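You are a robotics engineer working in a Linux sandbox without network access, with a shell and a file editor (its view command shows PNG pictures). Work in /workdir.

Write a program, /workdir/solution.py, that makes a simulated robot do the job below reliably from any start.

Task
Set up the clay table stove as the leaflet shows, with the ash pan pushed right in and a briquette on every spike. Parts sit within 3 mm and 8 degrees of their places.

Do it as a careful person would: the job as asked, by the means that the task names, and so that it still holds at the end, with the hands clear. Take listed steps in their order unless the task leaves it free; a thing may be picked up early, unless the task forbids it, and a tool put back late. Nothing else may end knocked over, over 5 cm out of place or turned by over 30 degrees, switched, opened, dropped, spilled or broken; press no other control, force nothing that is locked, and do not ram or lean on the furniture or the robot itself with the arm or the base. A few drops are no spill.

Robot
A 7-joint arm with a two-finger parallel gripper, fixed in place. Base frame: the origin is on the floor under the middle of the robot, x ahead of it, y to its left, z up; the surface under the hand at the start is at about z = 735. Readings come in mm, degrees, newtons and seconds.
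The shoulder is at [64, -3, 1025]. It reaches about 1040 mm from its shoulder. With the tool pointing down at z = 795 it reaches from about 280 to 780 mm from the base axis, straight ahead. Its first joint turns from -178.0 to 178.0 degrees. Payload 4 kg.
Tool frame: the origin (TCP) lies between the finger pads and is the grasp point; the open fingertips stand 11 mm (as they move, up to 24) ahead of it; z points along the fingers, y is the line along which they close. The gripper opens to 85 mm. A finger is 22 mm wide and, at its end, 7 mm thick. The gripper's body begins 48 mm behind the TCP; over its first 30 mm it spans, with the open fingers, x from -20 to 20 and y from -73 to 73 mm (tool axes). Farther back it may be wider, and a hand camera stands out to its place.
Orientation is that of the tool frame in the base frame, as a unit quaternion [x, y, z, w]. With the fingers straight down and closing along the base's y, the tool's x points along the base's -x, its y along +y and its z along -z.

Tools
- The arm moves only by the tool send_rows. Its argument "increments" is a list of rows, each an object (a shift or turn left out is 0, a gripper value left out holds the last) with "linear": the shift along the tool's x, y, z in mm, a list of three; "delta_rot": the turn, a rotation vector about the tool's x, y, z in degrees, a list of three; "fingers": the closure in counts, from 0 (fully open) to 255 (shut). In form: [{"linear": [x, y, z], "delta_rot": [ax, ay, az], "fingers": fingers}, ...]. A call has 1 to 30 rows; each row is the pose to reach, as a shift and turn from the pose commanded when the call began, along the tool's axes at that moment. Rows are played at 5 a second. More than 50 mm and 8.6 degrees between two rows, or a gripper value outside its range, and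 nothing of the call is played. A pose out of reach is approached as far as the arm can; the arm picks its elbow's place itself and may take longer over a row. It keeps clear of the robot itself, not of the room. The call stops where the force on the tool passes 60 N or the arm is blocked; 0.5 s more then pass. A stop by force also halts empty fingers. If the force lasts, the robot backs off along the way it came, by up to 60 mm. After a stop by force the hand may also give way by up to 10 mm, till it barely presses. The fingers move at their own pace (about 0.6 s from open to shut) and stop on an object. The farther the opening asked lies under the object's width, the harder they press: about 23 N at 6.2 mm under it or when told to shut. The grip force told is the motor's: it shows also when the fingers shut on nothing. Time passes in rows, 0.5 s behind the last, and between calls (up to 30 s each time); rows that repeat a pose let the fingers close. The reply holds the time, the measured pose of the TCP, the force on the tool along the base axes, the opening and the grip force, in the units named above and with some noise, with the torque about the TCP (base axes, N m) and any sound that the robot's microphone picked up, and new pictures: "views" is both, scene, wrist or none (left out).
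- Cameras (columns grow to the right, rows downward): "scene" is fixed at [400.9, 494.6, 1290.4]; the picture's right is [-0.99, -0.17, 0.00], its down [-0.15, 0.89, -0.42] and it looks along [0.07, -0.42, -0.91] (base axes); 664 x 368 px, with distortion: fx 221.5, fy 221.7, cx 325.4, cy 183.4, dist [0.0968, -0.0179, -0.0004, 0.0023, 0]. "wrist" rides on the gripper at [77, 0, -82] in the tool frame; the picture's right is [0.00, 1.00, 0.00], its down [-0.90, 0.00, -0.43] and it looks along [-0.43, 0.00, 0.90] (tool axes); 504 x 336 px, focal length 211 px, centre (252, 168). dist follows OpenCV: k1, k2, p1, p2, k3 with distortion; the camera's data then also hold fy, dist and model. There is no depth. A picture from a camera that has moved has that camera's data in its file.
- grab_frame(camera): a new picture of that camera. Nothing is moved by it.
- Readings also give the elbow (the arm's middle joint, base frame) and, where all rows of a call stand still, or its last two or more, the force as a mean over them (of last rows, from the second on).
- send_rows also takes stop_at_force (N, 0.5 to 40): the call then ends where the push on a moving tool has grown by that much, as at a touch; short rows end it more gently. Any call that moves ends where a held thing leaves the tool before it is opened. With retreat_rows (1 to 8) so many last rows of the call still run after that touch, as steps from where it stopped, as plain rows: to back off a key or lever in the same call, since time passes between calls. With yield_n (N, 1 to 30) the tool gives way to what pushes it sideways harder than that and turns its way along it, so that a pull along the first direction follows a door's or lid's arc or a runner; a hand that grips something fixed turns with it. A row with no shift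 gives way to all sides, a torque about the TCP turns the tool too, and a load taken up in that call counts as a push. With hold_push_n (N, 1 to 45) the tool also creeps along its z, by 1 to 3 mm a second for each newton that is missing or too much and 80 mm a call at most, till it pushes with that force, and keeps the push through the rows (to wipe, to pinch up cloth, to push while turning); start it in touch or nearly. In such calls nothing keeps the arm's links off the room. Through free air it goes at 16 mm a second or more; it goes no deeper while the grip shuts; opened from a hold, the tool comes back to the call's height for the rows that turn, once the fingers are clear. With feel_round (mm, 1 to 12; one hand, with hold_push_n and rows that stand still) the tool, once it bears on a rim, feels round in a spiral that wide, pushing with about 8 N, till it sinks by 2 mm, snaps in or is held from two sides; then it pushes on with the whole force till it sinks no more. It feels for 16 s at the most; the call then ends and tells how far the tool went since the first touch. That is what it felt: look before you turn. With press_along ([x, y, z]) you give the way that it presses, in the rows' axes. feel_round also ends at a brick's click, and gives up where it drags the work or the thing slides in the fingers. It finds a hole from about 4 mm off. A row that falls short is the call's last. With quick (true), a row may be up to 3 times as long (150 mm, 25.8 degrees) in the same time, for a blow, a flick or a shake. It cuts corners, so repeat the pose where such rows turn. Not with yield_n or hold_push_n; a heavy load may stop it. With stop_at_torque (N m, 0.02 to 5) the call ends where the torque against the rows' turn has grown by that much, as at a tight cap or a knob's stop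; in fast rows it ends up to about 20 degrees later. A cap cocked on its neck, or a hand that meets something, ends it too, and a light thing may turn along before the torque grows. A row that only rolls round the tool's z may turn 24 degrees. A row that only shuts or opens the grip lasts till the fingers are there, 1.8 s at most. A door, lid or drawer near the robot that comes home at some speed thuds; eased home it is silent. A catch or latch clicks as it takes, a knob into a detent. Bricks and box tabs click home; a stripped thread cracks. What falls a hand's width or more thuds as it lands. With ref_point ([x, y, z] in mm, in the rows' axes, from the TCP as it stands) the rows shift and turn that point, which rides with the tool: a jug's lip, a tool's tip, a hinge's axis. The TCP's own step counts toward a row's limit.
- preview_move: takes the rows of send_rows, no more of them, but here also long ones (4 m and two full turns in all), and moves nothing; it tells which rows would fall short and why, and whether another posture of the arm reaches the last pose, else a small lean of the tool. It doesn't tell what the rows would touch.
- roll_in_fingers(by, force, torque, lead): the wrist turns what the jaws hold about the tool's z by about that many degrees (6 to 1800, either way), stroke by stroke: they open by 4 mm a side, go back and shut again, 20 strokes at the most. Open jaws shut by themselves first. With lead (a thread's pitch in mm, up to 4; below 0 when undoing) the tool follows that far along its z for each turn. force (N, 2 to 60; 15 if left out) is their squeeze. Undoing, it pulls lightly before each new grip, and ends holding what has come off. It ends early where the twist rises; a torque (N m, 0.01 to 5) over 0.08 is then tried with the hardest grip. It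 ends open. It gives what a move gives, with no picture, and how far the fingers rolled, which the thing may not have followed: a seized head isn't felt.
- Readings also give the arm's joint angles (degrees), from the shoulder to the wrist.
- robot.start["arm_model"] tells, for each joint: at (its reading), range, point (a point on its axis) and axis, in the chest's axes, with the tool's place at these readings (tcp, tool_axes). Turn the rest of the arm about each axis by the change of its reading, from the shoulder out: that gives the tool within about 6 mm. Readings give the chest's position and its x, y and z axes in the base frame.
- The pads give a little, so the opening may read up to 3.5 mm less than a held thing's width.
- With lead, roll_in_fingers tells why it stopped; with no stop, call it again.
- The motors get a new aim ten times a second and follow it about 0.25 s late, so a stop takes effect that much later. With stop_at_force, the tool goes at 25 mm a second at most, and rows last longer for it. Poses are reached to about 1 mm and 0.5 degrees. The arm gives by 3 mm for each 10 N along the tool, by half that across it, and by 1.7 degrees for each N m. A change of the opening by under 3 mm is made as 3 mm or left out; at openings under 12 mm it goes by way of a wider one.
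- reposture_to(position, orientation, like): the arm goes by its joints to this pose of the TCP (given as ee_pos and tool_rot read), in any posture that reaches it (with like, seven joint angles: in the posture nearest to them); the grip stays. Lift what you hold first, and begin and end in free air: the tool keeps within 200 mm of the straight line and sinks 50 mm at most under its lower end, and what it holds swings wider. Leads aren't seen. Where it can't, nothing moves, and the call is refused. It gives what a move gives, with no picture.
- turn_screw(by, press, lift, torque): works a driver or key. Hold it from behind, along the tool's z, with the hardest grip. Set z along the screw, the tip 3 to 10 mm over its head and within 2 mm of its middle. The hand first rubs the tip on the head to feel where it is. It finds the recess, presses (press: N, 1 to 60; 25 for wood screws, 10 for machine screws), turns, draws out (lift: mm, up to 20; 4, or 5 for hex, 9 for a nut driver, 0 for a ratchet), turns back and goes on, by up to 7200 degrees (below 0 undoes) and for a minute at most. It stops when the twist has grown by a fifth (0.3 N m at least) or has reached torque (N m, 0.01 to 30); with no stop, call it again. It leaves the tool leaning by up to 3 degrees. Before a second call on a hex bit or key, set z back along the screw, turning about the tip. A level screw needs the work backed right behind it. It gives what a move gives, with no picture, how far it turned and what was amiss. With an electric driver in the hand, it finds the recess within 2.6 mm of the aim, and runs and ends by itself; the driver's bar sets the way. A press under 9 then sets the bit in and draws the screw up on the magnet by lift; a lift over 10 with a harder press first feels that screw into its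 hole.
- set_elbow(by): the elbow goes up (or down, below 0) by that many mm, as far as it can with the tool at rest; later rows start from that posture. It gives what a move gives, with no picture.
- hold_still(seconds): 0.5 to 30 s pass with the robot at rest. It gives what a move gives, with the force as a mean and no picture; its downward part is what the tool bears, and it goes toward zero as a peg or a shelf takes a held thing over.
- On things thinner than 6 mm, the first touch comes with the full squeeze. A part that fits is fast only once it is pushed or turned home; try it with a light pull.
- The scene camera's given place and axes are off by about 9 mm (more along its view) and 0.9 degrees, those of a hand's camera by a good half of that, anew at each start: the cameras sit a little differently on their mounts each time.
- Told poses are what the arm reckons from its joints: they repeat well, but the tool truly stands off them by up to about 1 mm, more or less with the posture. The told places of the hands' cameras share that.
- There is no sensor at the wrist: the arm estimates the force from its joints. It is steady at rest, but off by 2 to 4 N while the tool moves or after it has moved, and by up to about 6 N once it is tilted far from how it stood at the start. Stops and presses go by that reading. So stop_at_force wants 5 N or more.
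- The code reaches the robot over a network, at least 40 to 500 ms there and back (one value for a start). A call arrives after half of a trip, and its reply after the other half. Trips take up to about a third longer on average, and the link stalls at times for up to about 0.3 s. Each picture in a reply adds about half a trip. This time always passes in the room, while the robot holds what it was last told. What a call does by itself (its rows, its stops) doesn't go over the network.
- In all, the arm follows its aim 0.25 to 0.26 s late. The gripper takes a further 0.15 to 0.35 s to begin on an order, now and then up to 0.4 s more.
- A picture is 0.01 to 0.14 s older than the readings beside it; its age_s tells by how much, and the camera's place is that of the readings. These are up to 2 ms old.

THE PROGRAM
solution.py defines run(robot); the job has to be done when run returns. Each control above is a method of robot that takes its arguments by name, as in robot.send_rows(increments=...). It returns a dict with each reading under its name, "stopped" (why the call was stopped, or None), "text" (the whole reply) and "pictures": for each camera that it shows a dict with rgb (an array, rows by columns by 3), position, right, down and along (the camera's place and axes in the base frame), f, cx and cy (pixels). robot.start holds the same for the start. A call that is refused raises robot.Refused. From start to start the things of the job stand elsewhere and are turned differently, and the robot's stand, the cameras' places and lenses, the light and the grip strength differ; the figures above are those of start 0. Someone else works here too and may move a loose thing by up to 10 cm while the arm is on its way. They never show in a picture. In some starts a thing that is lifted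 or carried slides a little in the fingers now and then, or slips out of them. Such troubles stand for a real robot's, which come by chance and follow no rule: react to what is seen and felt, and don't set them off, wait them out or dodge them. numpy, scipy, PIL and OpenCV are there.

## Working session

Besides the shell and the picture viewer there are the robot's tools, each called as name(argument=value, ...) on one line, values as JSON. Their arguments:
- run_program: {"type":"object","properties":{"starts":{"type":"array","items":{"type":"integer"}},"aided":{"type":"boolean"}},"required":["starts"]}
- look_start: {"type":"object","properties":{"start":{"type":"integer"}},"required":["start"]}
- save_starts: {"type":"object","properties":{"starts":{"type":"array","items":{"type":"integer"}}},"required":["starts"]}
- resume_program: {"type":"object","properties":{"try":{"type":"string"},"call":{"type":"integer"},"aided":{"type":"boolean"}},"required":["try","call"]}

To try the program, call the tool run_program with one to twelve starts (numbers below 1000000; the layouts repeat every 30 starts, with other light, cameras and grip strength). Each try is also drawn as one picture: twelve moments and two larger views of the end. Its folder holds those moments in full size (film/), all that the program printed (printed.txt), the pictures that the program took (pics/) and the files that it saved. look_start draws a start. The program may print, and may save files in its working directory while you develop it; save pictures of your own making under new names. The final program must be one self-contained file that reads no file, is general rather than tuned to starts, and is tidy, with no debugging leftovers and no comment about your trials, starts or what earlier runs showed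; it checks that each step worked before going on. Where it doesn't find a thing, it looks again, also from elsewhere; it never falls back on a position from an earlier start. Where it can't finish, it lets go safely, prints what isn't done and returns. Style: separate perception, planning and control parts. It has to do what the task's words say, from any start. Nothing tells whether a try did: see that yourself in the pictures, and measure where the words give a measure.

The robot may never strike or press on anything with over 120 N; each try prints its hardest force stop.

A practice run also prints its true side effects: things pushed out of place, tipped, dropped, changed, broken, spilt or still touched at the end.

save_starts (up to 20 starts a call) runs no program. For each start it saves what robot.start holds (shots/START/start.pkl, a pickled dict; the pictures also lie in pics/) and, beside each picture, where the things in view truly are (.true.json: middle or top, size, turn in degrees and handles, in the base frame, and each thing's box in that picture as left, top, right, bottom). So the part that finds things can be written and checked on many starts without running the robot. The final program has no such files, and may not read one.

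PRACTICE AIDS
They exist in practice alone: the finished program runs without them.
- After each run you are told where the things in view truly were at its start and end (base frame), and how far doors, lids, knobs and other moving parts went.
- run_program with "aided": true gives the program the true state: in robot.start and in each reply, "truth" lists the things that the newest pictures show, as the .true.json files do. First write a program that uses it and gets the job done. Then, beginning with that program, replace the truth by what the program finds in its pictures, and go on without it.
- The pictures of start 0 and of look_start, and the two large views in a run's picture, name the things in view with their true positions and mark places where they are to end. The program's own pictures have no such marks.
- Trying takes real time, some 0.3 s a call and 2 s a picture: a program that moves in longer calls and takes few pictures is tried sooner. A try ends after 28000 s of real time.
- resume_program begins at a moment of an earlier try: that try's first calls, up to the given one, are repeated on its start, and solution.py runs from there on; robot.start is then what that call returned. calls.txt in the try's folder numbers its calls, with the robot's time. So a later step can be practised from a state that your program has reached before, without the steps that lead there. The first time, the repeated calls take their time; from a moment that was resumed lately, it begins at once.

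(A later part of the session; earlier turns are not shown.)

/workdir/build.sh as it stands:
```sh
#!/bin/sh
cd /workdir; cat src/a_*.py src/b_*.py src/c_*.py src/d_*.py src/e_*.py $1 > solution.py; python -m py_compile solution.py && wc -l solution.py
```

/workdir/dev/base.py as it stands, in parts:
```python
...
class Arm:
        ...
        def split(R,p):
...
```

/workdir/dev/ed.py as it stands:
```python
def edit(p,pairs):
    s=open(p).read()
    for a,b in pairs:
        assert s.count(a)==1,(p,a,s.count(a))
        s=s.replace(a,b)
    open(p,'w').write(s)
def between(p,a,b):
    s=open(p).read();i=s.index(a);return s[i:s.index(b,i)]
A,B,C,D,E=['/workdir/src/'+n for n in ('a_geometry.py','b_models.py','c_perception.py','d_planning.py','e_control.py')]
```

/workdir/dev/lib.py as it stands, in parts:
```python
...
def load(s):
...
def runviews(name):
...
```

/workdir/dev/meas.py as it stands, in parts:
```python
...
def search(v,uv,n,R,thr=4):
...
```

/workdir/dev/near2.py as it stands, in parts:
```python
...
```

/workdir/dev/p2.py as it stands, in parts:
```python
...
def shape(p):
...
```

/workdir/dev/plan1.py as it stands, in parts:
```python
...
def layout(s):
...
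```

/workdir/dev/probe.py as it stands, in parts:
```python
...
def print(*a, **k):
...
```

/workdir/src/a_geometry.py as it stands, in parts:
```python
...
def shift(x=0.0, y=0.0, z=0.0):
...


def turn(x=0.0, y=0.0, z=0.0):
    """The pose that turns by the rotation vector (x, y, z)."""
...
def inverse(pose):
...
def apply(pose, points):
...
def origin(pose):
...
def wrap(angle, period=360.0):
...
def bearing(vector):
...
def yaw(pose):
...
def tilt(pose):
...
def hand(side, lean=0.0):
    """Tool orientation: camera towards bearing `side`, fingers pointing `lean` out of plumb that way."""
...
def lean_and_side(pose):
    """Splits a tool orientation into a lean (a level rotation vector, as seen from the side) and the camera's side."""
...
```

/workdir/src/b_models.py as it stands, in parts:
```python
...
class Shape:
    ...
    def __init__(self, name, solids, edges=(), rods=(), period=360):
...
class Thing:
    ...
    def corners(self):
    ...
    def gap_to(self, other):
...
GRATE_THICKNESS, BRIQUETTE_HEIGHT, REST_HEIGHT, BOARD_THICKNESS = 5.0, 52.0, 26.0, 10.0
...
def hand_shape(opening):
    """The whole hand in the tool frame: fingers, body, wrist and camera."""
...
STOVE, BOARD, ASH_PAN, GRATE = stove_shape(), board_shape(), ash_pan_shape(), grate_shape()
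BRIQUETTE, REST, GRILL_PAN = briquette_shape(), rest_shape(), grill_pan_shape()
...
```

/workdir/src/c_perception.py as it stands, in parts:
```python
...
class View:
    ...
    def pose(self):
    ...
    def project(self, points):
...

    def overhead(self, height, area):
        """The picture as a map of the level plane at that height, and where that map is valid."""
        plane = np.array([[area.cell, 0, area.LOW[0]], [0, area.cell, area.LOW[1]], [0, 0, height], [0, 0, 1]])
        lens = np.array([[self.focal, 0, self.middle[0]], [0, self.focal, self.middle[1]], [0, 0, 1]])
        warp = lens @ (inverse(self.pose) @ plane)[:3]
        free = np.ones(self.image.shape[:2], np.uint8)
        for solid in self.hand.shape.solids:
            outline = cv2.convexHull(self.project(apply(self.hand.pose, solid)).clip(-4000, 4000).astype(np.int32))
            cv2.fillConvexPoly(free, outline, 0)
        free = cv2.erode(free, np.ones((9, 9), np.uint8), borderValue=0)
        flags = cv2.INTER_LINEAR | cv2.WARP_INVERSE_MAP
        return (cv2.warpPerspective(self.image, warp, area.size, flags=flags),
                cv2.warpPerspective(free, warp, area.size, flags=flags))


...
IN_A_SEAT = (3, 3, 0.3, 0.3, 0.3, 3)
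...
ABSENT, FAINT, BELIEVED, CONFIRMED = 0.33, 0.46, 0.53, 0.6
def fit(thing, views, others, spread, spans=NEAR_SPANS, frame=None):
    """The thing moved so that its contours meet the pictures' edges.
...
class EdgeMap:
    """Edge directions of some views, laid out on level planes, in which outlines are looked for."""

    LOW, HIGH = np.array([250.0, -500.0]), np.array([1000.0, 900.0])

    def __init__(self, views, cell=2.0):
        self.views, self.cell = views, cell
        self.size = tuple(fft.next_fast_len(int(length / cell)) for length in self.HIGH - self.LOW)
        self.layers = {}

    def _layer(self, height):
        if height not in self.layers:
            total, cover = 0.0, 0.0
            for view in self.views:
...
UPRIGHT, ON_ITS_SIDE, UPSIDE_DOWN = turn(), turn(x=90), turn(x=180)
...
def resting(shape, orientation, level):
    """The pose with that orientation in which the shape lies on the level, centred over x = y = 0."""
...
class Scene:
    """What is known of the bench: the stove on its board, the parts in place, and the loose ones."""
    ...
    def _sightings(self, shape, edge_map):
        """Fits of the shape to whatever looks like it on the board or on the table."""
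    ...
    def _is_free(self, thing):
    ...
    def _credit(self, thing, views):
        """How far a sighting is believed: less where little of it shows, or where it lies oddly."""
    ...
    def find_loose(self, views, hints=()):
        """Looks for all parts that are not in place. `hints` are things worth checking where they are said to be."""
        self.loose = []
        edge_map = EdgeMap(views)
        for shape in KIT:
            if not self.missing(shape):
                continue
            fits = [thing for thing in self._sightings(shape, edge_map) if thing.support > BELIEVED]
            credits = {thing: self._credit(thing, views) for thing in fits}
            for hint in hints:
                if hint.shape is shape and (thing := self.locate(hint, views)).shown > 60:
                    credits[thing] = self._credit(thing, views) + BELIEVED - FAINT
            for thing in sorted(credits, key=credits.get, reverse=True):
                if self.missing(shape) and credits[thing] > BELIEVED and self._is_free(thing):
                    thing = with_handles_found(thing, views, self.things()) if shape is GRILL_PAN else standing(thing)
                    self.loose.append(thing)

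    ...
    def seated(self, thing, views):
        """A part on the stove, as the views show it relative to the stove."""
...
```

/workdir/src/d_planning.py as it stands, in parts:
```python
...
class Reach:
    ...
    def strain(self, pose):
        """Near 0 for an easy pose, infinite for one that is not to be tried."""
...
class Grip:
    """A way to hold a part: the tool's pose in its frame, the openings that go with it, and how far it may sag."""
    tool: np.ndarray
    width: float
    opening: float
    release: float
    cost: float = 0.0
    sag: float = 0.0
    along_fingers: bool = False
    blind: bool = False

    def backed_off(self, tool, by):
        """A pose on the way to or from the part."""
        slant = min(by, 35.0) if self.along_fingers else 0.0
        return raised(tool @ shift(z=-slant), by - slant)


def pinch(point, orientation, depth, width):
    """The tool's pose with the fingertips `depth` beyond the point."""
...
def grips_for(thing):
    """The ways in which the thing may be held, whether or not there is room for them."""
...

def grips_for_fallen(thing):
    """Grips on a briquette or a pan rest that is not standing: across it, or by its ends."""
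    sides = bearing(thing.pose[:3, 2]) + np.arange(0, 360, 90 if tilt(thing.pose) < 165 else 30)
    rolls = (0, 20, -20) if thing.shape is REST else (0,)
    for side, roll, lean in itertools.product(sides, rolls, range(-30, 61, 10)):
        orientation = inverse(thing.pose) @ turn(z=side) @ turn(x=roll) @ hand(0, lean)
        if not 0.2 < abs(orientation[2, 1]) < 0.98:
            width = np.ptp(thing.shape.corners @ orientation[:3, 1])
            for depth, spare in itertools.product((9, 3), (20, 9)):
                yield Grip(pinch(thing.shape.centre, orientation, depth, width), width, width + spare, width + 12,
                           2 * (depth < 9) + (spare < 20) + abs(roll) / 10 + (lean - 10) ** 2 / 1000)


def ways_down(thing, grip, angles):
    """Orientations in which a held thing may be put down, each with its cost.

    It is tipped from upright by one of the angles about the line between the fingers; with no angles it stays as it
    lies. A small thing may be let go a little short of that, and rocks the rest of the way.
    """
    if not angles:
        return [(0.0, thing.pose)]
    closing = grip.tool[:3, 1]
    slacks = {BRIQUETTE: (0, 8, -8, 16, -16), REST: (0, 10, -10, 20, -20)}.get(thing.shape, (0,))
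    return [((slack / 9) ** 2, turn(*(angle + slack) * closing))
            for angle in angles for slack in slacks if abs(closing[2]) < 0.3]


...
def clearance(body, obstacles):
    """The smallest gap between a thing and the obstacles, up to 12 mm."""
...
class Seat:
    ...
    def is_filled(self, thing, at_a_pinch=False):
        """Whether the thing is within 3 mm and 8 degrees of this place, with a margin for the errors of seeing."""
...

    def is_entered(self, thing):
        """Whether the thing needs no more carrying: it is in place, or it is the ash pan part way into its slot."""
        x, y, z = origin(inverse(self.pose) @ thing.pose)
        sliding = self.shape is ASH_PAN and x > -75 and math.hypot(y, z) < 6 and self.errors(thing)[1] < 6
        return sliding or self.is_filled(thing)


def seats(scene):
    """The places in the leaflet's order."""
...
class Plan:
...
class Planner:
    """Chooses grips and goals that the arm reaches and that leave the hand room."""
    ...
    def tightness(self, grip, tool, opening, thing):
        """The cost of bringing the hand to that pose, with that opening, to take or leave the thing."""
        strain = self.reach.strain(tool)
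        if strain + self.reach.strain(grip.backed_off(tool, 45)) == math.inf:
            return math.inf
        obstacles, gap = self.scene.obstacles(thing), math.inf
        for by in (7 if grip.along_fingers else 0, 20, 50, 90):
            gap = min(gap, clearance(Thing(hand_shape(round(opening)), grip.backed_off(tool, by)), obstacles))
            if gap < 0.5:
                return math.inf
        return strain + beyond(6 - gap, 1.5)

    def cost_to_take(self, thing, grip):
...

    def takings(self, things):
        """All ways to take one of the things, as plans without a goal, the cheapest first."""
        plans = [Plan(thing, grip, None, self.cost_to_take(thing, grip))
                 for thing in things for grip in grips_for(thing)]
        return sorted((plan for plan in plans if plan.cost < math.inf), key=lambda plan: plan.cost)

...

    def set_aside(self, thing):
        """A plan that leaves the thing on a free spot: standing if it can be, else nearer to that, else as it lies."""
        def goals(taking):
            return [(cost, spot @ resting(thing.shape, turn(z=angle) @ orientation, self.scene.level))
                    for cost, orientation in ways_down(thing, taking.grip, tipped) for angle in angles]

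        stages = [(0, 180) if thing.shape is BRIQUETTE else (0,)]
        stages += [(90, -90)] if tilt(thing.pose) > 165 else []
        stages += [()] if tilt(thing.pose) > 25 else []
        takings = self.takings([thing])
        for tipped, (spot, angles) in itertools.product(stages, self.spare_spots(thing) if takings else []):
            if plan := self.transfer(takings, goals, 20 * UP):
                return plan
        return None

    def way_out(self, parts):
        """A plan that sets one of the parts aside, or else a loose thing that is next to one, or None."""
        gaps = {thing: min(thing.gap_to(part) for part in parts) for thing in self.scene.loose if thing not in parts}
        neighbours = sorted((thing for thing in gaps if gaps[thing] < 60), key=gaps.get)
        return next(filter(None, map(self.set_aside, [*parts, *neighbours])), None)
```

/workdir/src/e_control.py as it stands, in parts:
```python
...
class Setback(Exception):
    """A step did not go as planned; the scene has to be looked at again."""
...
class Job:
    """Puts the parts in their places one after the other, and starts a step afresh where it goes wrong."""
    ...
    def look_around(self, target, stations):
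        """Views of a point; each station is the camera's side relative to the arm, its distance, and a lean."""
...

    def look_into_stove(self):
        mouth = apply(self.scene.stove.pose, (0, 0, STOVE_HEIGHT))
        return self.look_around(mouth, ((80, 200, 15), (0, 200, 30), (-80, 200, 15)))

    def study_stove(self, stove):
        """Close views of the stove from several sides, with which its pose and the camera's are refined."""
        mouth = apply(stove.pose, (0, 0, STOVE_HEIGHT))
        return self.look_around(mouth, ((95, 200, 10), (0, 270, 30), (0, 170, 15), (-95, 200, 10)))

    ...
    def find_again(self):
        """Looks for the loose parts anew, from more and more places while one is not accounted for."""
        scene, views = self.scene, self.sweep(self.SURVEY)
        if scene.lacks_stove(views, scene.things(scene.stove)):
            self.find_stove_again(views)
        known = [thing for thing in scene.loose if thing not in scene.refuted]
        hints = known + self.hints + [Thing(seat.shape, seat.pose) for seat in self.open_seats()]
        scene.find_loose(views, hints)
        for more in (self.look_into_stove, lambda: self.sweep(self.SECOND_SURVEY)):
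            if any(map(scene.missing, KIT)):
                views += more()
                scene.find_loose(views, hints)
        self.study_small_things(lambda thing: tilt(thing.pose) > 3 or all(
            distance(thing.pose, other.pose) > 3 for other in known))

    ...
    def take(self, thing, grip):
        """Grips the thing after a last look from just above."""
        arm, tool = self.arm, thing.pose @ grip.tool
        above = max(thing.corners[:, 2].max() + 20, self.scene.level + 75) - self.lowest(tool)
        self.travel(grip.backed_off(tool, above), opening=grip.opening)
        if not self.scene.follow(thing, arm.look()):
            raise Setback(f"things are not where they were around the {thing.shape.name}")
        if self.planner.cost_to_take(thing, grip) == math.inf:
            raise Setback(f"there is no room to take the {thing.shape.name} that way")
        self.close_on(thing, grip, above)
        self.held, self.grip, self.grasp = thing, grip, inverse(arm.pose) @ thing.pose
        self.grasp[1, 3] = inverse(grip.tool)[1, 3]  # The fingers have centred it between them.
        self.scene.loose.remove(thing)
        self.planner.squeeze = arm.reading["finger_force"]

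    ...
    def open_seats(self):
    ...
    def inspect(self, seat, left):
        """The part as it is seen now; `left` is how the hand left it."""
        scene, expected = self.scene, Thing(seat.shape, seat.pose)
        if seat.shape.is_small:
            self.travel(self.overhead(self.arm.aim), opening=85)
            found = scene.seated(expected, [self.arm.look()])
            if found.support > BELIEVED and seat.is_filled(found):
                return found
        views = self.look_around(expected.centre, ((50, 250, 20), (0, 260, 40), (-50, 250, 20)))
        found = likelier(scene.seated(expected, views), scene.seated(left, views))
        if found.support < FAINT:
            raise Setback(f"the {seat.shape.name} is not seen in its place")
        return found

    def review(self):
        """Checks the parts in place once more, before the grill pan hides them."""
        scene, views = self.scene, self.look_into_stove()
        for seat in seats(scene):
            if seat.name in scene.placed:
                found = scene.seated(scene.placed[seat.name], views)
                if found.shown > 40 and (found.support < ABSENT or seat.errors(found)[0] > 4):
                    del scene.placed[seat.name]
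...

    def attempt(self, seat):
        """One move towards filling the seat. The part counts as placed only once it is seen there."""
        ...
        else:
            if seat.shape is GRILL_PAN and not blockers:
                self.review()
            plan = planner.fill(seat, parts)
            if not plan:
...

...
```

```bash
cd /workdir && cat > dev/e5.py <<'EOF'
from ed import *
edit(D,[(between(D,'def grips_for_fallen','def ways_down'),'''def grips_for_fallen(thing):
    """Grips on a briquette or a pan rest that is not standing: across it, or by its ends.

    A pan rest may also be gripped askew. It then squares itself between the fingers, in a way that is not known.
    """
    is_rest = thing.shape is REST
    sides = bearing(thing.pose[:3, 2]) + np.arange(0, 360, 30 if is_rest else 90)
    for side, roll, lean in itertools.product(sides, (0, 20, -20) if is_rest else (0,), range(-30, 61, 10)):
        orientation = inverse(thing.pose) @ turn(z=side) @ turn(x=roll) @ hand(0, lean)
        askew = 0.2 < abs(orientation[2, 1]) < 0.98
        if not askew or is_rest and roll == 0:
            span = np.ptp(thing.shape.corners @ orientation[:3, 1])
            width = REST_HEIGHT if askew else span
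            for depth, spare in itertools.product((9, 3), (20, 9)):
                cost = 2 * (depth < 9) + (spare < 20) + abs(roll) / 10 + (lean - 10) ** 2 / 1000 + 10 * askew
                yield Grip(pinch(thing.shape.centre, orientation, depth, width), width, span + spare, width + 12,
                           cost, blind=askew)


''')])
edit(C,[('''        free = cv2.erode(free, np.ones((9, 9), np.uint8), borderValue=0)
''','''        free = cv2.erode(free, np.ones((9, 9), np.uint8), borderValue=0)
        for thing in area.screens:
            self._blank(free, thing.corners[thing.corners[:, 2] > height])
'''),
('''            outline = cv2.convexHull(self.project(apply(self.hand.pose, solid)).clip(-4000, 4000).astype(np.int32))
            cv2.fillConvexPoly(free, outline, 0)
''','''            self._blank(free, apply(self.hand.pose, solid))
'''),
('''    def overhead(self, height, area):
''','''    def _blank(self, mask, corners):
        cv2.fillConvexPoly(mask, cv2.convexHull(self.project(corners).clip(-4000, 4000).astype(np.int32)), 0)

    def overhead(self, height, area):
'''),
('''    """Edge directions of some views, laid out on level planes, in which outlines are looked for."""
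''','''    """Edge directions of some views, laid out on level planes, in which outlines are looked for.

    A view has no say about places that one of the `screens` hides from it.
    """
'''),
('''    def __init__(self, views, cell=2.0):
        self.views, self.cell = views, cell
''','''    def __init__(self, views, screens=(), cell=2.0):
        self.views, self.screens, self.cell = views, screens, cell
'''),
('''EdgeMap(views)
''','''EdgeMap(views, [self.stove])
''')])
edit(E,[('''    def study_stove(self, stove):
''','''    def look_round_stove(self):
        foot = origin(self.scene.stove.pose)
        return self.look_around(foot, ((90, 330, -10), (45, 330, 55), (-45, 330, 55), (-90, 330, -10)))

    def study_stove(self, stove):
'''),
('''(self.look_into_stove, lambda''','''(self.look_into_stove, self.look_round_stove, lambda''')])
EOF
dev/py e5.py && timeout 570 dev/py near2.py
```

```text
13 pan rest 144 0:1/29 15:5/38 30:18/21 45:10/24 60:16/22 75:3/17 90:8/20 105:5/35 120:16/22 135:10/24 150:14/23 165:1/38
13 pan rest 110 0:7/12 15:0/None 30:18/13 45:10/24 60:20/13 75:2/29 90:11/10 105:0/None 120:20/13 135:18/21 150:20/13 165:1/39
3 pan rest 144 0:2/28 15:5/37 30:20/21 45:10/24 60:18/22 75:3/16 90:10/17 105:5/34 120:18/22 135:10/24 150:16/24 165:1/37
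3 pan rest 110 0:2/13 15:1/35 30:10/15 45:8/25 60:12/15 75:5/34 90:4/20 105:3/17 120:12/15 135:14/21 150:12/15 165:4/37
13 briquette -140 0:12/3 15:20/3 30:12/9 45:0/None 60:1/29 75:4/17 90:18/10 105:26/9 120:18/8 135:3/17 150:0/None 165:1/12
13 briquette -100 0:28/1 15:32/1 30:28/8 45:2/19 60:22/7 75:30/6 90:34/6 105:34/5 120:30/6 135:5/15 150:16/9 165:24/2
```

```bash
cd /workdir && cat > dev/near3.py <<'EOF'
from lib import *
exec(open('/workdir/src/d_planning.py').read())
V=runviews('038_start163')
sc=Scene(Thing(STOVE,shift(622,194,745)));sc=Scene(fit(sc.stove,V[-15:],[],IN_A_SEAT))
for seat in seats(sc):
    if seat.name not in('pan rest 3','grill pan'): sc.placed[seat.name]=Thing(seat.shape,seat.pose)
for vs in (V[-15:-9],V[-15:-6],V[-15:]):
    t0=time.time();sc.find_loose(vs);print([(t.shape.name,t.centre,round(tilt(t.pose)),round(t.support,2),t.shown) for t in sc.loose],time.time()-t0)
    em=EdgeMap(vs,[sc.stove])
    for f in sc._sightings(REST,em):
        if np.linalg.norm(f.centre-[524,265,757])<15: print('   ',f.centre,tilt(f.pose),bearing(f.pose[:3,2]),f.support,f.shown,sc._credit(f,vs),sc._is_free(f))
EOF
dev/py near3.py
```

```text
[('grill pan', array([588.13, 499.02, 773.2 ]), 0, 0.75, 832)] 4.70480751991272
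[('grill pan', array([587.99, 498.93, 773.26]), 0, 0.75, 1043)] 6.754986047744751
[('grill pan', array([588.  , 498.8 , 773.33]), 0, 0.75, 1872), ('pan rest', array([524.3 , 264.56, 756.38]), 90, 0.66, 97)] 12.34050703048706
    [524.25 264.65 756.38] 90.001991706705 25.01270315277011 0.6643603960525466 97 0.31812328265048473 False
```

```bash
cd /workdir && ./build.sh dev/probe.py && grep -n '!!\|DROPPED' runs/038_start163/log.txt | head -20 | cut -c1-120; grep -n 'errors pan rest 2' runs/038_start163/log.txt | cut -c1-100
```

```text
1857 solution.py
18:[ 107.3 c36] DROPPED ash pan 1 5
19:[ 107.3 c36] !! ash pan: injected drop
50:[ 260.1 c111] DROPPED grate 2 4
51:[ 260.1 c111] !! grate: injected drop
79:[ 363.9 c165] DROPPED briquette 1 4
80:[ 363.9 c165] !! briquette 1: injected drop
162:[ 663.7 c327] DROPPED pan rest 0 4
163:[ 663.7 c327] !! pan rest 1: injected drop
175:[ 747.6 c362] DROPPED pan rest 3 4
176:[ 747.6 c362] !! pan rest 1: injected drop
194:[ 868.3 c409] DROPPED pan rest 3 5
195:[ 868.3 c409] !! pan rest 1: injected drop
253:[1224.6 c558] !! pan rest 3: no pan rest was found
261:[1304.6 c592] !! pan rest 3: no pan rest was found
269:[1401.0 c627] !! pan rest 3: no pan rest was found
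277:[1498.4 c662] !! pan rest 3: no pan rest was found
285:[1593.7 c697] !! pan rest 3: no pan rest was found
293:[1687.3 c732] !! pan rest 3: no pan rest was found
300:[1775.8 c765] !! pan rest 3: no pan rest was found
308:[1869.7 c800] !! pan rest 3: no pan rest was found
251:[1224.6 c558]    errors pan rest 2 [0.2 0.1]
252:[1224.6 c558]    errors pan rest 2 [0.2 0.1]
```

resume_program(try="038_start163", call=558, aided=true)

```text
start 163: the program ran to its end; ended at 3108 s after 566 calls; force stops 0; side effects: mk rest1 was dropped, not set down; mk rest2 was dropped, not set down; mk ash was dropped, not set down; picture: runs/039_start163/film.png
truly, at the start (base frame, mm): ash pan middle [490.0, 11.0, 760.0], turned 0.0 degrees; spiked grate middle [652.0, -41.0, 776.0], turned -60.0 degrees; short charcoal briquette middle [458.0, -162.0, 771.0], turned 5.0 degrees; short charcoal briquette middle [545.0, -196.0, 771.0], turned -79.0 degrees; short charcoal briquette middle [615.0, -196.0, 771.0], turned -68.0 degrees; short charcoal briquette middle [682.0, -211.0, 771.0], turned 32.0 degrees; short charcoal briquette middle [407.0, -93.0, 761.0], turned 90.0 degrees; short charcoal briquette middle [538.0, -131.0, 771.0], turned -35.0 degrees; pan rest middle [537.0, 340.0, 758.0], turned 29.0 degrees; pan rest middle [405.0, 431.0, 748.0], turned -12.0 degrees; pan rest middle [458.0, 272.0, 758.0], turned -90.0 degrees; domed grill pan middle [588.0, 499.0, 775.0], turned 0.0 degrees; clay table stove middle [622.0, 194.0, 801.0], turned -90.0 degrees
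truly, at the end (base frame, mm): ash pan middle [582.0, 192.0, 772.0], turned -90.0 degrees; spiked grate middle [623.0, 194.0, 822.0], turned -30.0 degrees; short charcoal briquette middle [650.0, 241.0, 822.0], turned 90.0 degrees; short charcoal briquette middle [595.0, 147.0, 822.0], turned 29.0 degrees; short charcoal briquette middle [595.0, 241.0, 822.0], turned -90.0 degrees; short charcoal briquette middle [676.0, 194.0, 822.0], turned 29.0 degrees; short charcoal briquette middle [650.0, 147.0, 822.0], turned 30.0 degrees; short charcoal briquette middle [568.0, 194.0, 822.0], turned -30.0 degrees; pan rest middle [707.0, 244.0, 858.0], turned 89.0 degrees; pan rest middle [536.0, 243.0, 858.0], turned 132.0 degrees; pan rest middle [524.0, 265.0, 757.0], turned -63.0 degrees; domed grill pan middle [588.0, 499.0, 775.0], turned 0.0 degrees
ash pan: no ash pan was found
ash pan: no ash pan was found
ash pan: no ash pan was found
ash pan: no ash pan was found
ash pan: no ash pan was found
ash pan: no ash pan was found
ash pan: no ash pan was found
ash pan: no ash pan was found
ash pan: no ash pan was found
ash pan: no ash pan was found
ash pan: no ash pan was found
ash pan: no ash pan was found
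Stopped: the ash pan could not be put in its place. Not put in place: ash pan, grate, briquette 1, briquette 2, briquette 3, briquette 4, briquette 5, briquette 6, pan rest 1, pan rest 2, pan rest 3, grill pan.
```

```bash
cd /workdir && sed -n 18,49p runs/038_start163/log.txt | grep -v "^      " | cut -c1-220; for d in runs/037* runs/038*; do echo $d $(grep "seated.*ash" $d/log.txt | head -1 | cut -c26-200) $(grep "errors ash" $d/log.txt | tail -1| cut -c26-); done
```

```text
[ 107.3 c36] DROPPED ash pan 1 5
[ 107.3 c36] !! ash pan: injected drop
[ 139.2 c51] found (v16) stove [622.2 193.8 800.5] tilt 0.1 yaw 0.0 sup 0.72/1547 
[ 139.2 c51] plan ('ash pan', array([488.5,   5.4, 758.6]), np.float64(8.5), (array([6.8, 4.5, 0. ]), 88.08345040320175), 0.021069212667782434, 40)
[ 159.0 c53] follow v17 True ash pan [489.1   4.4 758.6] tilt 6.8 yaw 86.5 sup 0.55/86  ERR [ 1.1 -1.6 -1.4] tt 0
[ 176.1 c62] in hand v18 ash pan sup 0.64/63 slide [-0.3  0.5 -6.7] [-0.   3.6  0.3] w 18.0  ERR [-1.  -0.4 -0. ] tt 1
[ 176.1 c62]    drift [0. 0. 0.]
[ 184.6 c65] in hand v19 ash pan sup 0.64/68 slide [-0.1 -0.1  0.9] [-0.  -1.9 -0.1] w 18.0  ERR [-1.8 -0.6 -0.9] tt 4
[ 184.6 c65]    drift [0. 0. 0.]
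[ 199.8 c75] let go ash pan [534.7 194.4 772.4] [1.4, 2.0, 0.3] [17.0, 42.1, -11.7, 100.2, 7.9, 44.4, -31.8]
[ 220.8 c90]   reply stopped in row 10: the force on the tool changed by as much as was asked; the commanded pose now lies on the row's line, as far along as the tool got [491.4, 193.5, 786.2] [0.8, 0.5, 0.3] 18.0 stoppe
[ 237.4 c98]    drift [ 0.3  0.3 -0. ]
[ 237.4 c98] seated v22 ash pan [583.1 193.7 772. ] tilt 0.1 yaw 0.0 sup 0.56/269 moved [-0.5 -0.1  0.3]  ERR [ 0.1 -0.3  0. ] tt 0
[ 237.4 c98]    drift [ 0.2  0.3 -0. ]
[ 237.4 c98] seated v22 ash pan [536.2 194.1 772.6] tilt 0.6 yaw -0.5 sup 0.30/293 moved [ 1.5 -0.3  0.2]  ERR [-46.8   0.1   0.6] tt 0
[ 237.4 c98]    errors ash pan [0.6 0.1]
[ 237.4 c98] plan ('grate', array([652.2, -40.7, 775.2]), 0.0, (array([ -0. , -15.1,   0. ]), 0.0636301569470709), 30.032072732971695, 44)
[ 243.2 c100] straightened [9.0, 25.6, -0.2, 69.2, 0.1, 73.0, 0.1]
[ 247.0 c102] follow v23 True grate [652.3 -41.6 775.3] tilt 0.1 yaw 30.1 sup 0.80/173  ERR [ 0.3 -0.6 -0.7] tt 0
[ 256.4 c110]   reply None [648.7, -42.1, 943.4] [0.3, 1.2, 0.1] 30.0 heard: thud
runs/037_start124 sh pan [632.6 192.9 772.2] tilt 0.2 yaw 0.1 sup 0.71/267 moved [-1.1 -0. 0.1] ERR [-0.4 -1.1 0.2] tt 0 h pan [1.1 0.2]
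runs/037_start125 sh pan [632.2 144.2 772.8] tilt 0.1 yaw 0.0 sup 0.67/268 moved [-1. -0.1 0.1] ERR [-0.8 0.2 0.8] tt 0 h pan [1. 0.1]
runs/037_start126 sh pan [632.3 244.4 772. ] tilt 0.5 yaw 0.3 sup 0.74/268 moved [-1.1 0.4 0.1] ERR [-0.7 0.4 -0. ] tt 0 h pan [1.2 0.5]
runs/037_start127 sh pan [582. 193.6 771.9] tilt 0.3 yaw 0.1 sup 0.75/267 moved [-1.4 -0.2 -0. ] ERR [-1. -0.4 -0.1] tt 0 h pan [1.4 0.4]
runs/037_start128 sh pan [631.9 294.7 771.3] tilt 0.1 yaw 0.1 sup 0.70/268 moved [-1.1 0.7 0. ] ERR [-1.1 -0.3 -0.7] tt 0 h pan [1.3 0.2]
runs/037_start141 sh pan [631.2 244. 772.3] tilt 0.1 yaw 0.2 sup 0.58/268 moved [-1.1 0.7 0.3] ERR [-1.8 -0. 0.3] tt 0 h pan [1.3 0.2]
runs/037_start142 sh pan [632.2 295.3 772. ] tilt 0.2 yaw 0.0 sup 0.66/267 moved [-1.2 1.1 0.3] ERR [-0.8 0.3 0. ] tt 0 h pan [1.6 0.1]
runs/037_start145 sh pan [681.6 244.2 773.5] tilt 0.4 yaw -0.4 sup 0.76/266 moved [-1.4 -0.5 -0. ] ERR [-1.4 1.2 1.5] tt 0 h pan [1.5 0.4]
runs/037_start146 sh pan [632.8 143.9 771.7] tilt 0.1 yaw -0.0 sup 0.56/268 moved [-0.9 0.3 0.1] ERR [-0.2 -0.1 -0.3] tt 0 h pan [0.9 0.1]
runs/037_start147 sh pan [632.4 245. 773.5] tilt 0.2 yaw 0.2 sup 0.61/266 moved [-1.1 1.2 0.3] ERR [-0.6 0. 1.5] tt 0 h pan [1.7 0.2]
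runs/037_start148 sh pan [582.4 144.6 771.4] tilt 0.1 yaw 0.1 sup 0.77/269 moved [-0.9 0.1 -0.1] ERR [-1.6 0.6 -0.6] tt 0 h pan [0.9 0.2]
runs/037_start149 sh pan [682.2 93.1 772.9] tilt 0.1 yaw -0.3 sup 0.77/267 moved [-1. -0.3 0.1] ERR [-0.8 -0.9 0.9] tt 0 h pan [1. 0.2]
runs/038_start157 sh pan [582.2 193.5 772.7] tilt 0.2 yaw 0.5 sup 0.73/268 moved [-1.2 -0.2 -0.1] ERR [-0.8 -0.5 0.7] tt 0 h pan [1.2 0.4]
runs/038_start160 ash pan [582.6 193.9 771.8] tilt 0.2 yaw 0.1 sup 0.61/267 moved [-1. 0.8 0.1] ERR [-0.4 -0.1 -0.2] tt 0 sh pan [1.3 0.3]
runs/038_start163 sh pan [583.1 193.7 772. ] tilt 0.1 yaw 0.0 sup 0.56/269 moved [-0.5 -0.1 0.3] ERR [ 0.1 -0.3 0. ] tt 0 h pan [0.6 0.1]
runs/038_start170 sh pan [632. 345.8 772.2] tilt 0.3 yaw 0.0 sup 0.64/267 moved [-1.3 0.8 0.2] ERR [-1. 0.8 0.2] tt 0 h pan [1.6 0.2]
```

```bash
cd /workdir && cat > dev/ash3.py <<'EOF'
from lib import *
for d in sorted(glob.glob('/workdir/runs/03[678]*')):
    V=pickle.load(open(d+'/views.pkl','rb'));last=None;o=[]
    for x in V:
        for t in x['truth'] or []:
            if t['name']=='ash pan' and t['centre'][2]>768 and (t['centre'],t['yaw'])!=last: last=(t['centre'],t['yaw']);o.append((x['call'],*t['centre'][:2],t['yaw']))
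    print(d[-8:],o)
EOF
dev/py ash3.py
```

```text
start102 [(34, 450.0, 195.0, -90.0), (37, 449.0, 194.0, -90.0), (63, 633.0, 195.0, -90.0)]
start104 [(34, 399.0, 195.0, -90.0), (37, 398.0, 194.0, -90.0), (62, 584.0, 195.0, -90.0)]
start110 [(34, 449.0, 344.0, -90.0), (37, 448.0, 344.0, -90.0), (65, 633.0, 344.0, -90.0)]
start121 [(33, 499.0, 294.0, -89.0), (36, 499.0, 295.0, -89.0), (60, 684.0, 294.0, -90.0)]
start122 [(63, 590.0, 56.0, 0.0), (66, 589.0, 56.0, 0.0), (108, 499.0, 244.0, -90.0), (111, 498.0, 243.0, -90.0), (135, 683.0, 243.0, -90.0)]
start123 [(34, 498.0, 194.0, -90.0), (37, 498.0, 195.0, -90.0), (67, 683.0, 193.0, -90.0)]
start124 [(32, 448.0, 194.0, -89.0), (35, 447.0, 194.0, -90.0), (57, 633.0, 194.0, -90.0)]
start125 [(36, 449.0, 144.0, -90.0), (39, 449.0, 144.0, -90.0), (66, 633.0, 144.0, -90.0), (138, 634.0, 144.0, -90.0)]
start126 [(32, 449.0, 244.0, -89.0), (35, 449.0, 243.0, -90.0), (61, 633.0, 244.0, -90.0)]
start127 [(33, 400.0, 195.0, -90.0), (36, 399.0, 195.0, -90.0), (66, 583.0, 194.0, -90.0)]
start128 [(34, 449.0, 293.0, -90.0), (37, 448.0, 294.0, -90.0), (62, 633.0, 295.0, -90.0)]
start141 [(36, 448.0, 244.0, -90.0), (39, 449.0, 244.0, -90.0), (58, 633.0, 244.0, -90.0)]
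start142 [(34, 448.0, 294.0, -90.0), (37, 449.0, 295.0, -90.0), (65, 633.0, 295.0, -90.0)]
start145 [(34, 498.0, 245.0, -90.0), (37, 499.0, 244.0, -90.0), (64, 683.0, 243.0, -90.0)]
start146 [(34, 450.0, 144.0, -90.0), (37, 450.0, 143.0, -91.0), (67, 633.0, 144.0, -90.0)]
start147 [(34, 449.0, 244.0, -90.0), (37, 449.0, 244.0, -90.0), (65, 633.0, 245.0, -90.0)]
start148 [(30, 399.0, 145.0, -90.0), (33, 399.0, 145.0, -90.0), (62, 584.0, 144.0, -90.0)]
start149 [(36, 498.0, 94.0, -90.0), (39, 499.0, 94.0, -90.0), (65, 683.0, 94.0, -90.0)]
start157 [(62, 398.0, 194.0, -90.0), (65, 398.0, 193.0, -90.0), (95, 583.0, 194.0, -90.0)]
start160 [(65, 400.0, 194.0, -90.0), (68, 400.0, 194.0, -90.0), (96, 583.0, 194.0, -90.0)]
start163 [(62, 400.0, 194.0, -90.0), (65, 400.0, 194.0, -89.0), (94, 583.0, 194.0, -90.0), (276, 584.0, 194.0, -90.0), (287, 583.0, 194.0, -90.0), (365, 582.0, 192.0, -90.0)]
start170 [(59, 449.0, 345.0, -90.0), (62, 449.0, 344.0, -90.0), (92, 633.0, 345.0, -90.0)]
```

```bash
cd /workdir && cat > dev/rev1.py <<'EOF'
import re,glob,numpy as np,collections
S=collections.defaultdict(list)
for d in sorted(glob.glob('/workdir/runs/03[678]*')):
    L=[l for l in open(d+'/log.txt') if ' seated v' in l]
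    by=collections.defaultdict(list)
    for l in L: by[l[:14]].append(l)
    for k,v in by.items():
        if len(v)>=10:
            for l in v:
                m=re.search(r'seated v\d+ ([a-z ]+) \[.*sup ([\d.]+)/(\d+) moved \[(.*?)\](?:  ERR \[(.*?)\])?',l)
                S[m[1]].append((float(m[2]),int(m[3]),np.linalg.norm([float(x) for x in m[4].split()]),np.linalg.norm([float(x) for x in m[5].split()[:2]]) if m[5] else np.nan))
np.set_printoptions(precision=2,suppress=True)
for k,v in S.items(): print(k,len(v),'\n',np.nanpercentile(np.array(v),[0,10,50,90,100],axis=0).T)
EOF
dev/py rev1.py
```

```text
ash pan 27 
 [[ 0.    0.    0.    0.    0.  ]
 [ 4.    6.    9.   13.4  19.  ]
 [ 0.54  1.08  2.01  3.17  4.54]
 [ 0.54  1.21  2.72  3.52  5.14]]
grate 27 
 [[  0.5    0.53   0.69   0.74   0.75]
 [489.   491.   501.   503.   506.  ]
 [  0.     0.1    0.2    0.36   0.5 ]
 [  0.     0.28   0.61   0.93   1.14]]
briquette 162 
 [[  0.54   0.61   0.77   0.85   0.9 ]
 [174.   186.   196.   202.   204.  ]
 [  0.     0.14   0.24   0.49   0.83]
 [  0.     0.22   0.62   1.25   1.58]]
pan rest 81 
 [[  0.56   0.61   0.72   0.81   0.84]
 [104.   118.   148.   168.   168.  ]
 [  0.1    0.1    0.33   0.62   0.99]
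 [  0.1    0.3    0.67   1.3    1.68]]
```

```bash
cd /workdir && cat > dev/e6.py <<'EOF'
from ed import *
edit(E,[(between(E,'    def review(self):','    def attempt'),'''    def passes_review(self):
        """Checks the parts in place once more, before the grill pan hides them. Reopens the places that need it."""
        scene = self.scene
        views = self.look_into_stove() + self.look_at_place(scene.placed["ash pan"].centre)
        for seat in seats(scene):
            if seat.name in scene.placed:
                found = scene.seated(scene.placed[seat.name], views)
                if found.shown > 40 and found.support < ABSENT:
                    del scene.placed[seat.name]
                    raise Setback(f"the {seat.name} has left its place")
                if found.support > BELIEVED and seat.is_left(found, scene.placed[seat.name]):
                    del scene.placed[seat.name]
                    scene.loose.append(found)
        return len(self.open_seats()) == 1

'''),
('''            if seat.shape is GRILL_PAN and not blockers:
                self.review()
''','''            if seat.shape is GRILL_PAN and not blockers and not self.passes_review():
                return
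'''),
('''        views = self.look_around(expected.centre, ((50, 250, 20), (0, 260, 40), (-50, 250, 20)))
''','''        views = self.look_at_place(expected.centre)
'''),
('''    def look_into_stove(self):
''','''    def look_at_place(self, centre):
        return self.look_around(centre, ((50, 250, 20), (0, 260, 40), (-50, 250, 20)))

    def look_into_stove(self):
''')])
edit(D,[('''    def is_entered(self, thing):
''','''    def is_left(self, thing, before):
        """Whether the thing has clearly moved since it was seen in this place, and no longer fills it."""
        moved = np.linalg.norm(thing.centre - before.centre) > 1.5 or tilt(thing.pose) > tilt(before.pose) + 4
        return moved and not self.is_filled(thing, at_a_pinch=True)

    def is_entered(self, thing):
''')])
EOF
dev/py e6.py; cat > dev/preset.py <<'EOF'

# ---- practice only: resume with the first parts taken as placed ----
_init = Scene.__init__
def _preset(s, stove):
    _init(s, stove)
    if abs(wrap(yaw(stove.pose))) < 20:
        for seat in list(seats(s))[:10]: s.placed[seat.name] = Thing(seat.shape, seat.pose)
Scene.__init__ = _preset
EOF
./build.sh "dev/probe.py dev/preset.py"
```

```text
1877 solution.py
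```

resume_program(try="038_start163", call=558, aided=true)

```text
start 163: the program ran to its end; ended at 1882 s after 271 calls; force stops 0; side effects: mk rest1 was dropped, not set down; mk rest2 was dropped, not set down; mk ash was dropped, not set down; picture: runs/040_start163/film.png
truly, at the start (base frame, mm): ash pan middle [490.0, 11.0, 760.0], turned 0.0 degrees; spiked grate middle [652.0, -41.0, 776.0], turned -60.0 degrees; short charcoal briquette middle [458.0, -162.0, 771.0], turned 5.0 degrees; short charcoal briquette middle [545.0, -196.0, 771.0], turned -79.0 degrees; short charcoal briquette middle [615.0, -196.0, 771.0], turned -68.0 degrees; short charcoal briquette middle [682.0, -211.0, 771.0], turned 32.0 degrees; short charcoal briquette middle [407.0, -93.0, 761.0], turned 90.0 degrees; short charcoal briquette middle [538.0, -131.0, 771.0], turned -35.0 degrees; pan rest middle [537.0, 340.0, 758.0], turned 29.0 degrees; pan rest middle [405.0, 431.0, 748.0], turned -12.0 degrees; pan rest middle [458.0, 272.0, 758.0], turned -90.0 degrees; domed grill pan middle [588.0, 499.0, 775.0], turned 0.0 degrees; clay table stove middle [622.0, 194.0, 801.0], turned -90.0 degrees
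truly, at the end (base frame, mm): ash pan middle [582.0, 192.0, 772.0], turned -90.0 degrees; spiked grate middle [623.0, 194.0, 822.0], turned -30.0 degrees; short charcoal briquette middle [650.0, 241.0, 822.0], turned 90.0 degrees; short charcoal briquette middle [595.0, 147.0, 822.0], turned 29.0 degrees; short charcoal briquette middle [595.0, 241.0, 822.0], turned -90.0 degrees; short charcoal briquette middle [676.0, 194.0, 822.0], turned 29.0 degrees; short charcoal briquette middle [650.0, 147.0, 822.0], turned 30.0 degrees; short charcoal briquette middle [568.0, 194.0, 822.0], turned -30.0 degrees; pan rest middle [707.0, 244.0, 858.0], turned 89.0 degrees; pan rest middle [536.0, 243.0, 858.0], turned 132.0 degrees; pan rest middle [524.0, 265.0, 757.0], turned -63.0 degrees; domed grill pan middle [588.0, 499.0, 775.0], turned 0.0 degrees; clay table stove middle [622.0, 194.0, 801.0], turned -90.0 degrees; stove kit board middle [590.0, 194.0, 748.0], turned -90.0 degrees
pan rest 3: there is no room to take the pan rest that way
pan rest 3: there is no way to take the pan rest
pan rest 3: there is no way to take the pan rest
pan rest 3: there is no way to take the pan rest
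pan rest 3: there is no way to take the pan rest
pan rest 3: there is no way to take the pan rest
pan rest 3: there is no way to take the pan rest
pan rest 3: there is no room to take the pan rest that way
pan rest 3: there is no way to take the pan rest
pan rest 3: there is no way to take the pan rest
pan rest 3: there is no way to take the pan rest
pan rest 3: there is no way to take the pan rest
Stopped: the pan rest 3 could not be put in its place. Not put in place: pan rest 3, grill pan.
```

```bash
cd /workdir; head -40 runs/040_start163/log.txt | cut -c1-250; cat > dev/near4.py <<'EOF'
from plan1 import *
sc,R=layout(13);P=Planner(sc,R)
for seat in list(seats(sc))[:10]: sc.placed[seat.name]=Thing(seat.shape,seat.pose)
pan=[t for t in sc.loose if t.shape is GRILL_PAN]
t=Thing(REST,shift(524.25,264.65)@resting(REST,turn(z=25+90)@ON_ITS_SIDE,745));print(bearing(t.pose[:3,2]),t.gap_to(sc.stove))
sc.loose=pan+[t]
out=[]
for g in grips_for(t):
    tool=t.pose@g.tool;st=R.strain(tool)+R.strain(g.backed_off(tool,45))
    gaps=[[clearance(Thing(hand_shape(round(g.opening)),g.backed_off(tool,by)),[o]) for o in (sc.stove,sc.placed['pan rest 2'],sc.placed['ash pan'],sc.board,pan[0])] for by in (0,20,50,90)]
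    if st<math.inf: out.append((np.min(gaps),st,lean_and_side(tool),g.opening,g.blind,np.min(gaps,0)))
out.sort(key=lambda o:-o[0])
for o in out[:12]: print(o)
EOF
dev/py near4.py
```

```text
[1226.6 c1] straightened [25.4, 25.8, -2.0, 69.0, 1.1, 73.4, -0.5]
[1270.7 c22] found (v9) stove [622.2 193.9 798.9] tilt 0.1 yaw 0.0 sup 0.54/1569 
      grill pan [588.  498.6 772.2] tilt 0.2 yaw -0.0 sup 0.74/1335 
      pan rest [524.4 265.  754.7] tilt 90.0 yaw 111.7 sup 0.68/97
[1292.8 c28] settle v12 pan rest [524.4 265.  754.7] tilt 90.0 yaw 111.7 sup 0.68/97 => pan rest [524.6 265.2 754.7] tilt 90.0 yaw 114.1 sup 0.60/96 ERR [ 0.6  0.2 -2.3] tt 90
[1292.8 c28] plan None
[1292.8 c28] plan None
[1292.8 c28] plan None
[1292.8 c28] plan None
[1292.8 c28] plan None
[1292.8 c28] plan None
[1292.8 c28] plan ('pan rest', array([524.6, 265.2, 754.7]), np.float64(39.1), (array([ -0., -40.,   0.]), -35.86638052853079), -95.86638052853078, np.float64(54.01666048574867))
[1300.0 c30] follow v13 True pan rest [524.8 263.8 754.7] tilt 90.0 yaw 116.5 sup 0.68/39  ERR [ 0.8 -1.2 -2.3] tt 90
[1300.0 c30] !! pan rest 3: there is no room to take the pan rest that way
[1308.8 c33] straightened [52.9, 25.8, -0.3, 68.8, 0.2, 73.4, 0.0]
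[1333.5 c46] found (v19) stove [622.2 193.9 798.9] tilt 0.1 yaw 0.0 sup 0.54/1569 
      grill pan [587.9 498.9 771.8] tilt 0.3 yaw 0.0 sup 0.74/833 
      pan rest [523.9 265.  754.6] tilt 90.0 yaw 116.3 sup 0.65/103
[1345.2 c48] straightened [4.0, 25.5, 1.0, 69.4, -0.5, 73.0, 0.7]
[1357.2 c54] settle v22 pan rest [523.9 265.  754.6] tilt 90.0 yaw 116.3 sup 0.65/103 => pan rest [524.9 264.7 754.6] tilt 90.0 yaw 117.0 sup 0.64/117 ERR [ 0.9 -0.3 -2.4] tt 90
[1357.2 c54] plan None
[1357.2 c54] !! pan rest 3: there is no way to take the pan rest
[1373.8 c63] straightened [5.8, 25.8, -1.9, 69.1, 0.8, 73.2, -0.4]
[1391.6 c70] found (v28) stove [622.2 193.9 798.9] tilt 0.1 yaw 0.0 sup 0.54/1569 
      grill pan [588.1 498.7 772.1] tilt 0.2 yaw -0.0 sup 0.75/836 
      pan rest [523.6 264.7 754.6] tilt 89.9 yaw 113.9 sup 0.65/105
[1411.0 c76] settle v31 pan rest [523.6 264.7 754.6] tilt 89.9 yaw 113.9 sup 0.65/105 => pan rest [524.4 264.8 754.6] tilt 89.9 yaw 117.1 sup 0.68/117 ERR [ 0.4 -0.2 -2.4] tt 90
[1411.0 c76] plan None
[1411.0 c76] !! pan rest 3: there is no way to take the pan rest
[1438.3 c90] found (v37) stove [622.2 193.9 798.9] tilt 0.1 yaw 0.0 sup 0.54/1569 
      grill pan [588.3 498.7 771.7] tilt 0.1 yaw 0.1 sup 0.77/838 
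      pan rest [524.1 264.4 754.5] tilt 89.9 yaw 115.9 sup 0.65/101
[1458.1 c96] settle v40 pan rest [524.1 264.4 754.5] tilt 89.9 yaw 115.9 sup 0.65/101 => pan rest [523.2 267.1 754.5] tilt 89.9 yaw 117.9 sup 0.58/125 ERR [-0.8  2.1 -2.5] tt 90
[1458.1 c96] plan None
[1458.1 c96] !! pan rest 3: there is no way to take the pan rest
[1474.8 c105] straightened [5.7, 25.5, -2.1, 69.5, 1.0, 72.8, -0.3]
[1492.5 c112] found (v46) stove [622.2 193.9 798.9] tilt 0.1 yaw 0.0 sup 0.54/1569 
      grill pan [588.7 498.6 771.3] tilt 0.2 yaw -0.1 sup 0.75/838 
      pan rest [523.9 264.6 754.4] tilt 89.8 yaw 113.7 sup 0.68/105
[1511.5 c118] settle v49 pan rest [523.9 264.6 754.4] tilt 89.8 yaw 113.7 sup 0.68/105 => pan rest [524.6 264.6 754.5] tilt 89.9 yaw 115.5 sup 0.69/110 ERR [ 0.6 -0.4 -2.5] tt 90
24.999999999999993 0.42198908945067615
(np.float64(1.6360136321178516), 11.16551640753897, (array([ -0., -50.,   0.]), -35.00000000000003), np.float64(54.01666049839541), np.True_, array([ 7.7 , 11.03,  1.64,  4.1 , 12.  ]))
(np.float64(0.9875111141796182), 11.16551640753897, (array([ -0., -50.,   0.]), -35.00000000000003), np.float64(43.01666049839541), np.True_, array([ 5.17,  6.09,  0.99,  2.85, 12.  ]))
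(np.float64(0.536293882600603), 8.205562311863073, (array([ -0., -40.,   0.]), -35.00000000000003), np.float64(43.01666049839541), np.True_, array([ 4.07,  5.2 ,  0.54,  4.1 , 12.  ]))
(np.float64(0.4141404037609391), 8.205562311863073, (array([ -0., -40.,   0.]), -35.00000000000003), np.float64(54.01666049839541), np.True_, array([ 6.35,  9.97,  0.41,  5.59, 12.  ]))
(np.float64(-0.2657843066372152), 1.177955016422934, (array([-0., 30.,  0.]), 145.0), np.float64(43.01666049839541), np.True_, array([ 3.26,  4.51, -0.27,  5.59, 12.  ]))
(np.float64(-0.44424577415975364), 8.329409433060556, (array([ -0., -40.,   0.]), -35.00000000000003), np.float64(54.01666049839541), np.True_, array([ 2.64,  6.39, -0.44,  0.99, 12.  ]))
(np.float64(-0.5132351840284173), 1.1943763852261116, (array([-0., 30.,  0.]), 145.0), np.float64(54.01666049839541), np.True_, array([ 1.43,  6.11, -0.51,  2.08, 12.  ]))
(np.float64(-0.5960249279127083), 5.066602780716803, (array([ -0., -30.,   0.]), -35.00000000000002), np.float64(43.01666049839541), np.True_, array([ 3.26, -0.6 , -0.27,  5.59, 12.  ]))
(np.float64(-0.6156291895646291), 1.177955016422934, (array([-0., 30.,  0.]), 145.0), np.float64(54.01666049839541), np.True_, array([ 5.25,  9.09, -0.62,  7.27, 12.  ]))
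(np.float64(-0.6156291895646291), 5.066602780716803, (array([ -0., -30.,   0.]), -35.00000000000002), np.float64(54.01666049839541), np.True_, array([ 5.25, -0.6 , -0.62,  7.27, 12.  ]))
(np.float64(-0.8202440330269383), 1.1990539089004018, (array([-0., 20.,  0.]), 145.0), np.float64(43.01666049839541), np.True_, array([ 2.75,  4.03, -0.82,  7.26, 12.  ]))
(np.float64(-0.8521389988808323), 1.1966192538859088, (array([-0., 20.,  0.]), 145.0), np.float64(43.01666049839541), np.True_, array([-0.85,  2.56, -0.83,  1.62, 12.  ]))
```

```bash
cd /workdir && cat > dev/e7.py <<'EOF'
from ed import *
edit(D,[('''    sag: float = 0.0
''','''    sag: float = 0.0
    least_gap: float = 0.5
'''),
('''    """A way to hold a part: the tool's pose in its frame, the openings that go with it, and how far it may sag."""
''','''    """A way to hold a part: the tool's pose in its frame, and the openings that go with it.

    The part may hang lower than planned by `sag`. A `blind` grip is one in which the camera cannot measure it.
    """
'''),
('''            if gap < 0.5:
''','''            if gap < grip.least_gap:
'''),
('''    def takings(self, things):
''','''    def takings(self, things, **changes):
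'''),
('''        plans = [Plan(thing, grip, None, self.cost_to_take(thing, grip))
                 for thing in things for grip in grips_for(thing)]
''','''        ways = [(thing, replace(grip, **changes)) for thing in things for grip in grips_for(thing)]
        plans = [Plan(thing, grip, None, self.cost_to_take(thing, grip)) for thing, grip in ways]
'''),
('''    def set_aside(self, thing):
''','''    def set_aside(self, thing, **changes):
'''),
('''        takings = self.takings([thing])
''','''        takings = self.takings([thing], **changes)
'''),
(between(D,'    def way_out','        gaps = {thing')+'','''    def way_out(self, parts):
        """A plan that sets one of the parts aside, or else a loose thing that is next to one, or None.

        As a last resort the hand feels its way into a spot where it may brush against something.
        """
'''),
('''        return next(filter(None, map(self.set_aside, [*parts, *neighbours])), None)
''','''        plans = itertools.chain((self.set_aside(thing) for thing in [*parts, *neighbours]),
                                (self.set_aside(part, least_gap=-2.0) for part in parts))
        return next(filter(None, plans), None)
''')])
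edit(E,[('''        if self.planner.cost_to_take(thing, grip) == math.inf:
''','''        if self.planner.cost_to_take(thing, replace(grip, least_gap=grip.least_gap - 1)) == math.inf:
''')])
EOF
dev/py e7.py; cat > dev/preset.py <<'EOF'

# ---- practice only: resume with the first parts taken as placed, and the earlier calibration ----
_init = Scene.__init__
def _preset(s, stove):
    _init(s, stove)
    for seat in list(seats(s))[:10]: s.placed[seat.name] = Thing(seat.shape, seat.pose)
Scene.__init__ = _preset
def _bench(j):
    j.arm.camera.mount = pickle.load(open('/workdir/runs/038_start163/views.pkl', 'rb'))[-1]['mount']
    j.scene = Scene(Thing(STOVE, shift(622.2, 193.8, 744.5))); j.planner = Planner(j.scene, j.arm.reach)
Job.find_bench = _bench
EOF
python - <<'EOF'
import pickle,numpy as np
m=pickle.load(open('/workdir/runs/038_start163/views.pkl','rb'))[-1]['mount']
s=open('/workdir/dev/preset.py').read().replace("pickle.load(open('/workdir/runs/038_start163/views.pkl', 'rb'))[-1]['mount']",f"np.array({m.tolist()})")
open('/workdir/dev/preset.py','w').write(s)
EOF
./build.sh "dev/probe.py dev/preset.py"
```

```text
1889 solution.py
```

resume_program(try="038_start163", call=558, aided=true)

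```text
start 163: the program ran to its end; ended at 2062 s after 325 calls; force stops 0; side effects: mk rest1 was dropped, not set down; mk rest2 was dropped, not set down; mk ash was dropped, not set down; picture: runs/041_start163/film.png
truly, at the start (base frame, mm): ash pan middle [490.0, 11.0, 760.0], turned 0.0 degrees; spiked grate middle [652.0, -41.0, 776.0], turned -60.0 degrees; short charcoal briquette middle [458.0, -162.0, 771.0], turned 5.0 degrees; short charcoal briquette middle [545.0, -196.0, 771.0], turned -79.0 degrees; short charcoal briquette middle [615.0, -196.0, 771.0], turned -68.0 degrees; short charcoal briquette middle [682.0, -211.0, 771.0], turned 32.0 degrees; short charcoal briquette middle [407.0, -93.0, 761.0], turned 90.0 degrees; short charcoal briquette middle [538.0, -131.0, 771.0], turned -35.0 degrees; pan rest middle [537.0, 340.0, 758.0], turned 29.0 degrees; pan rest middle [405.0, 431.0, 748.0], turned -12.0 degrees; pan rest middle [458.0, 272.0, 758.0], turned -90.0 degrees; domed grill pan middle [588.0, 499.0, 775.0], turned 0.0 degrees; clay table stove middle [622.0, 194.0, 801.0], turned -90.0 degrees
truly, at the end (base frame, mm): ash pan middle [583.0, 192.0, 772.0], turned -90.0 degrees; pan rest middle [536.0, 243.0, 858.0], turned 132.0 degrees; domed grill pan middle [622.0, 194.0, 901.0], turned -90.0 degrees; clay table stove middle [622.0, 194.0, 801.0], turned -90.0 degrees; stove kit board middle [590.0, 194.0, 748.0], turned -90.0 degrees
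pan rest 3: no pan rest was found
pan rest 3: no pan rest was found
pan rest 3: no pan rest was found
pan rest 3: no pan rest was found
The stove is set up.
```

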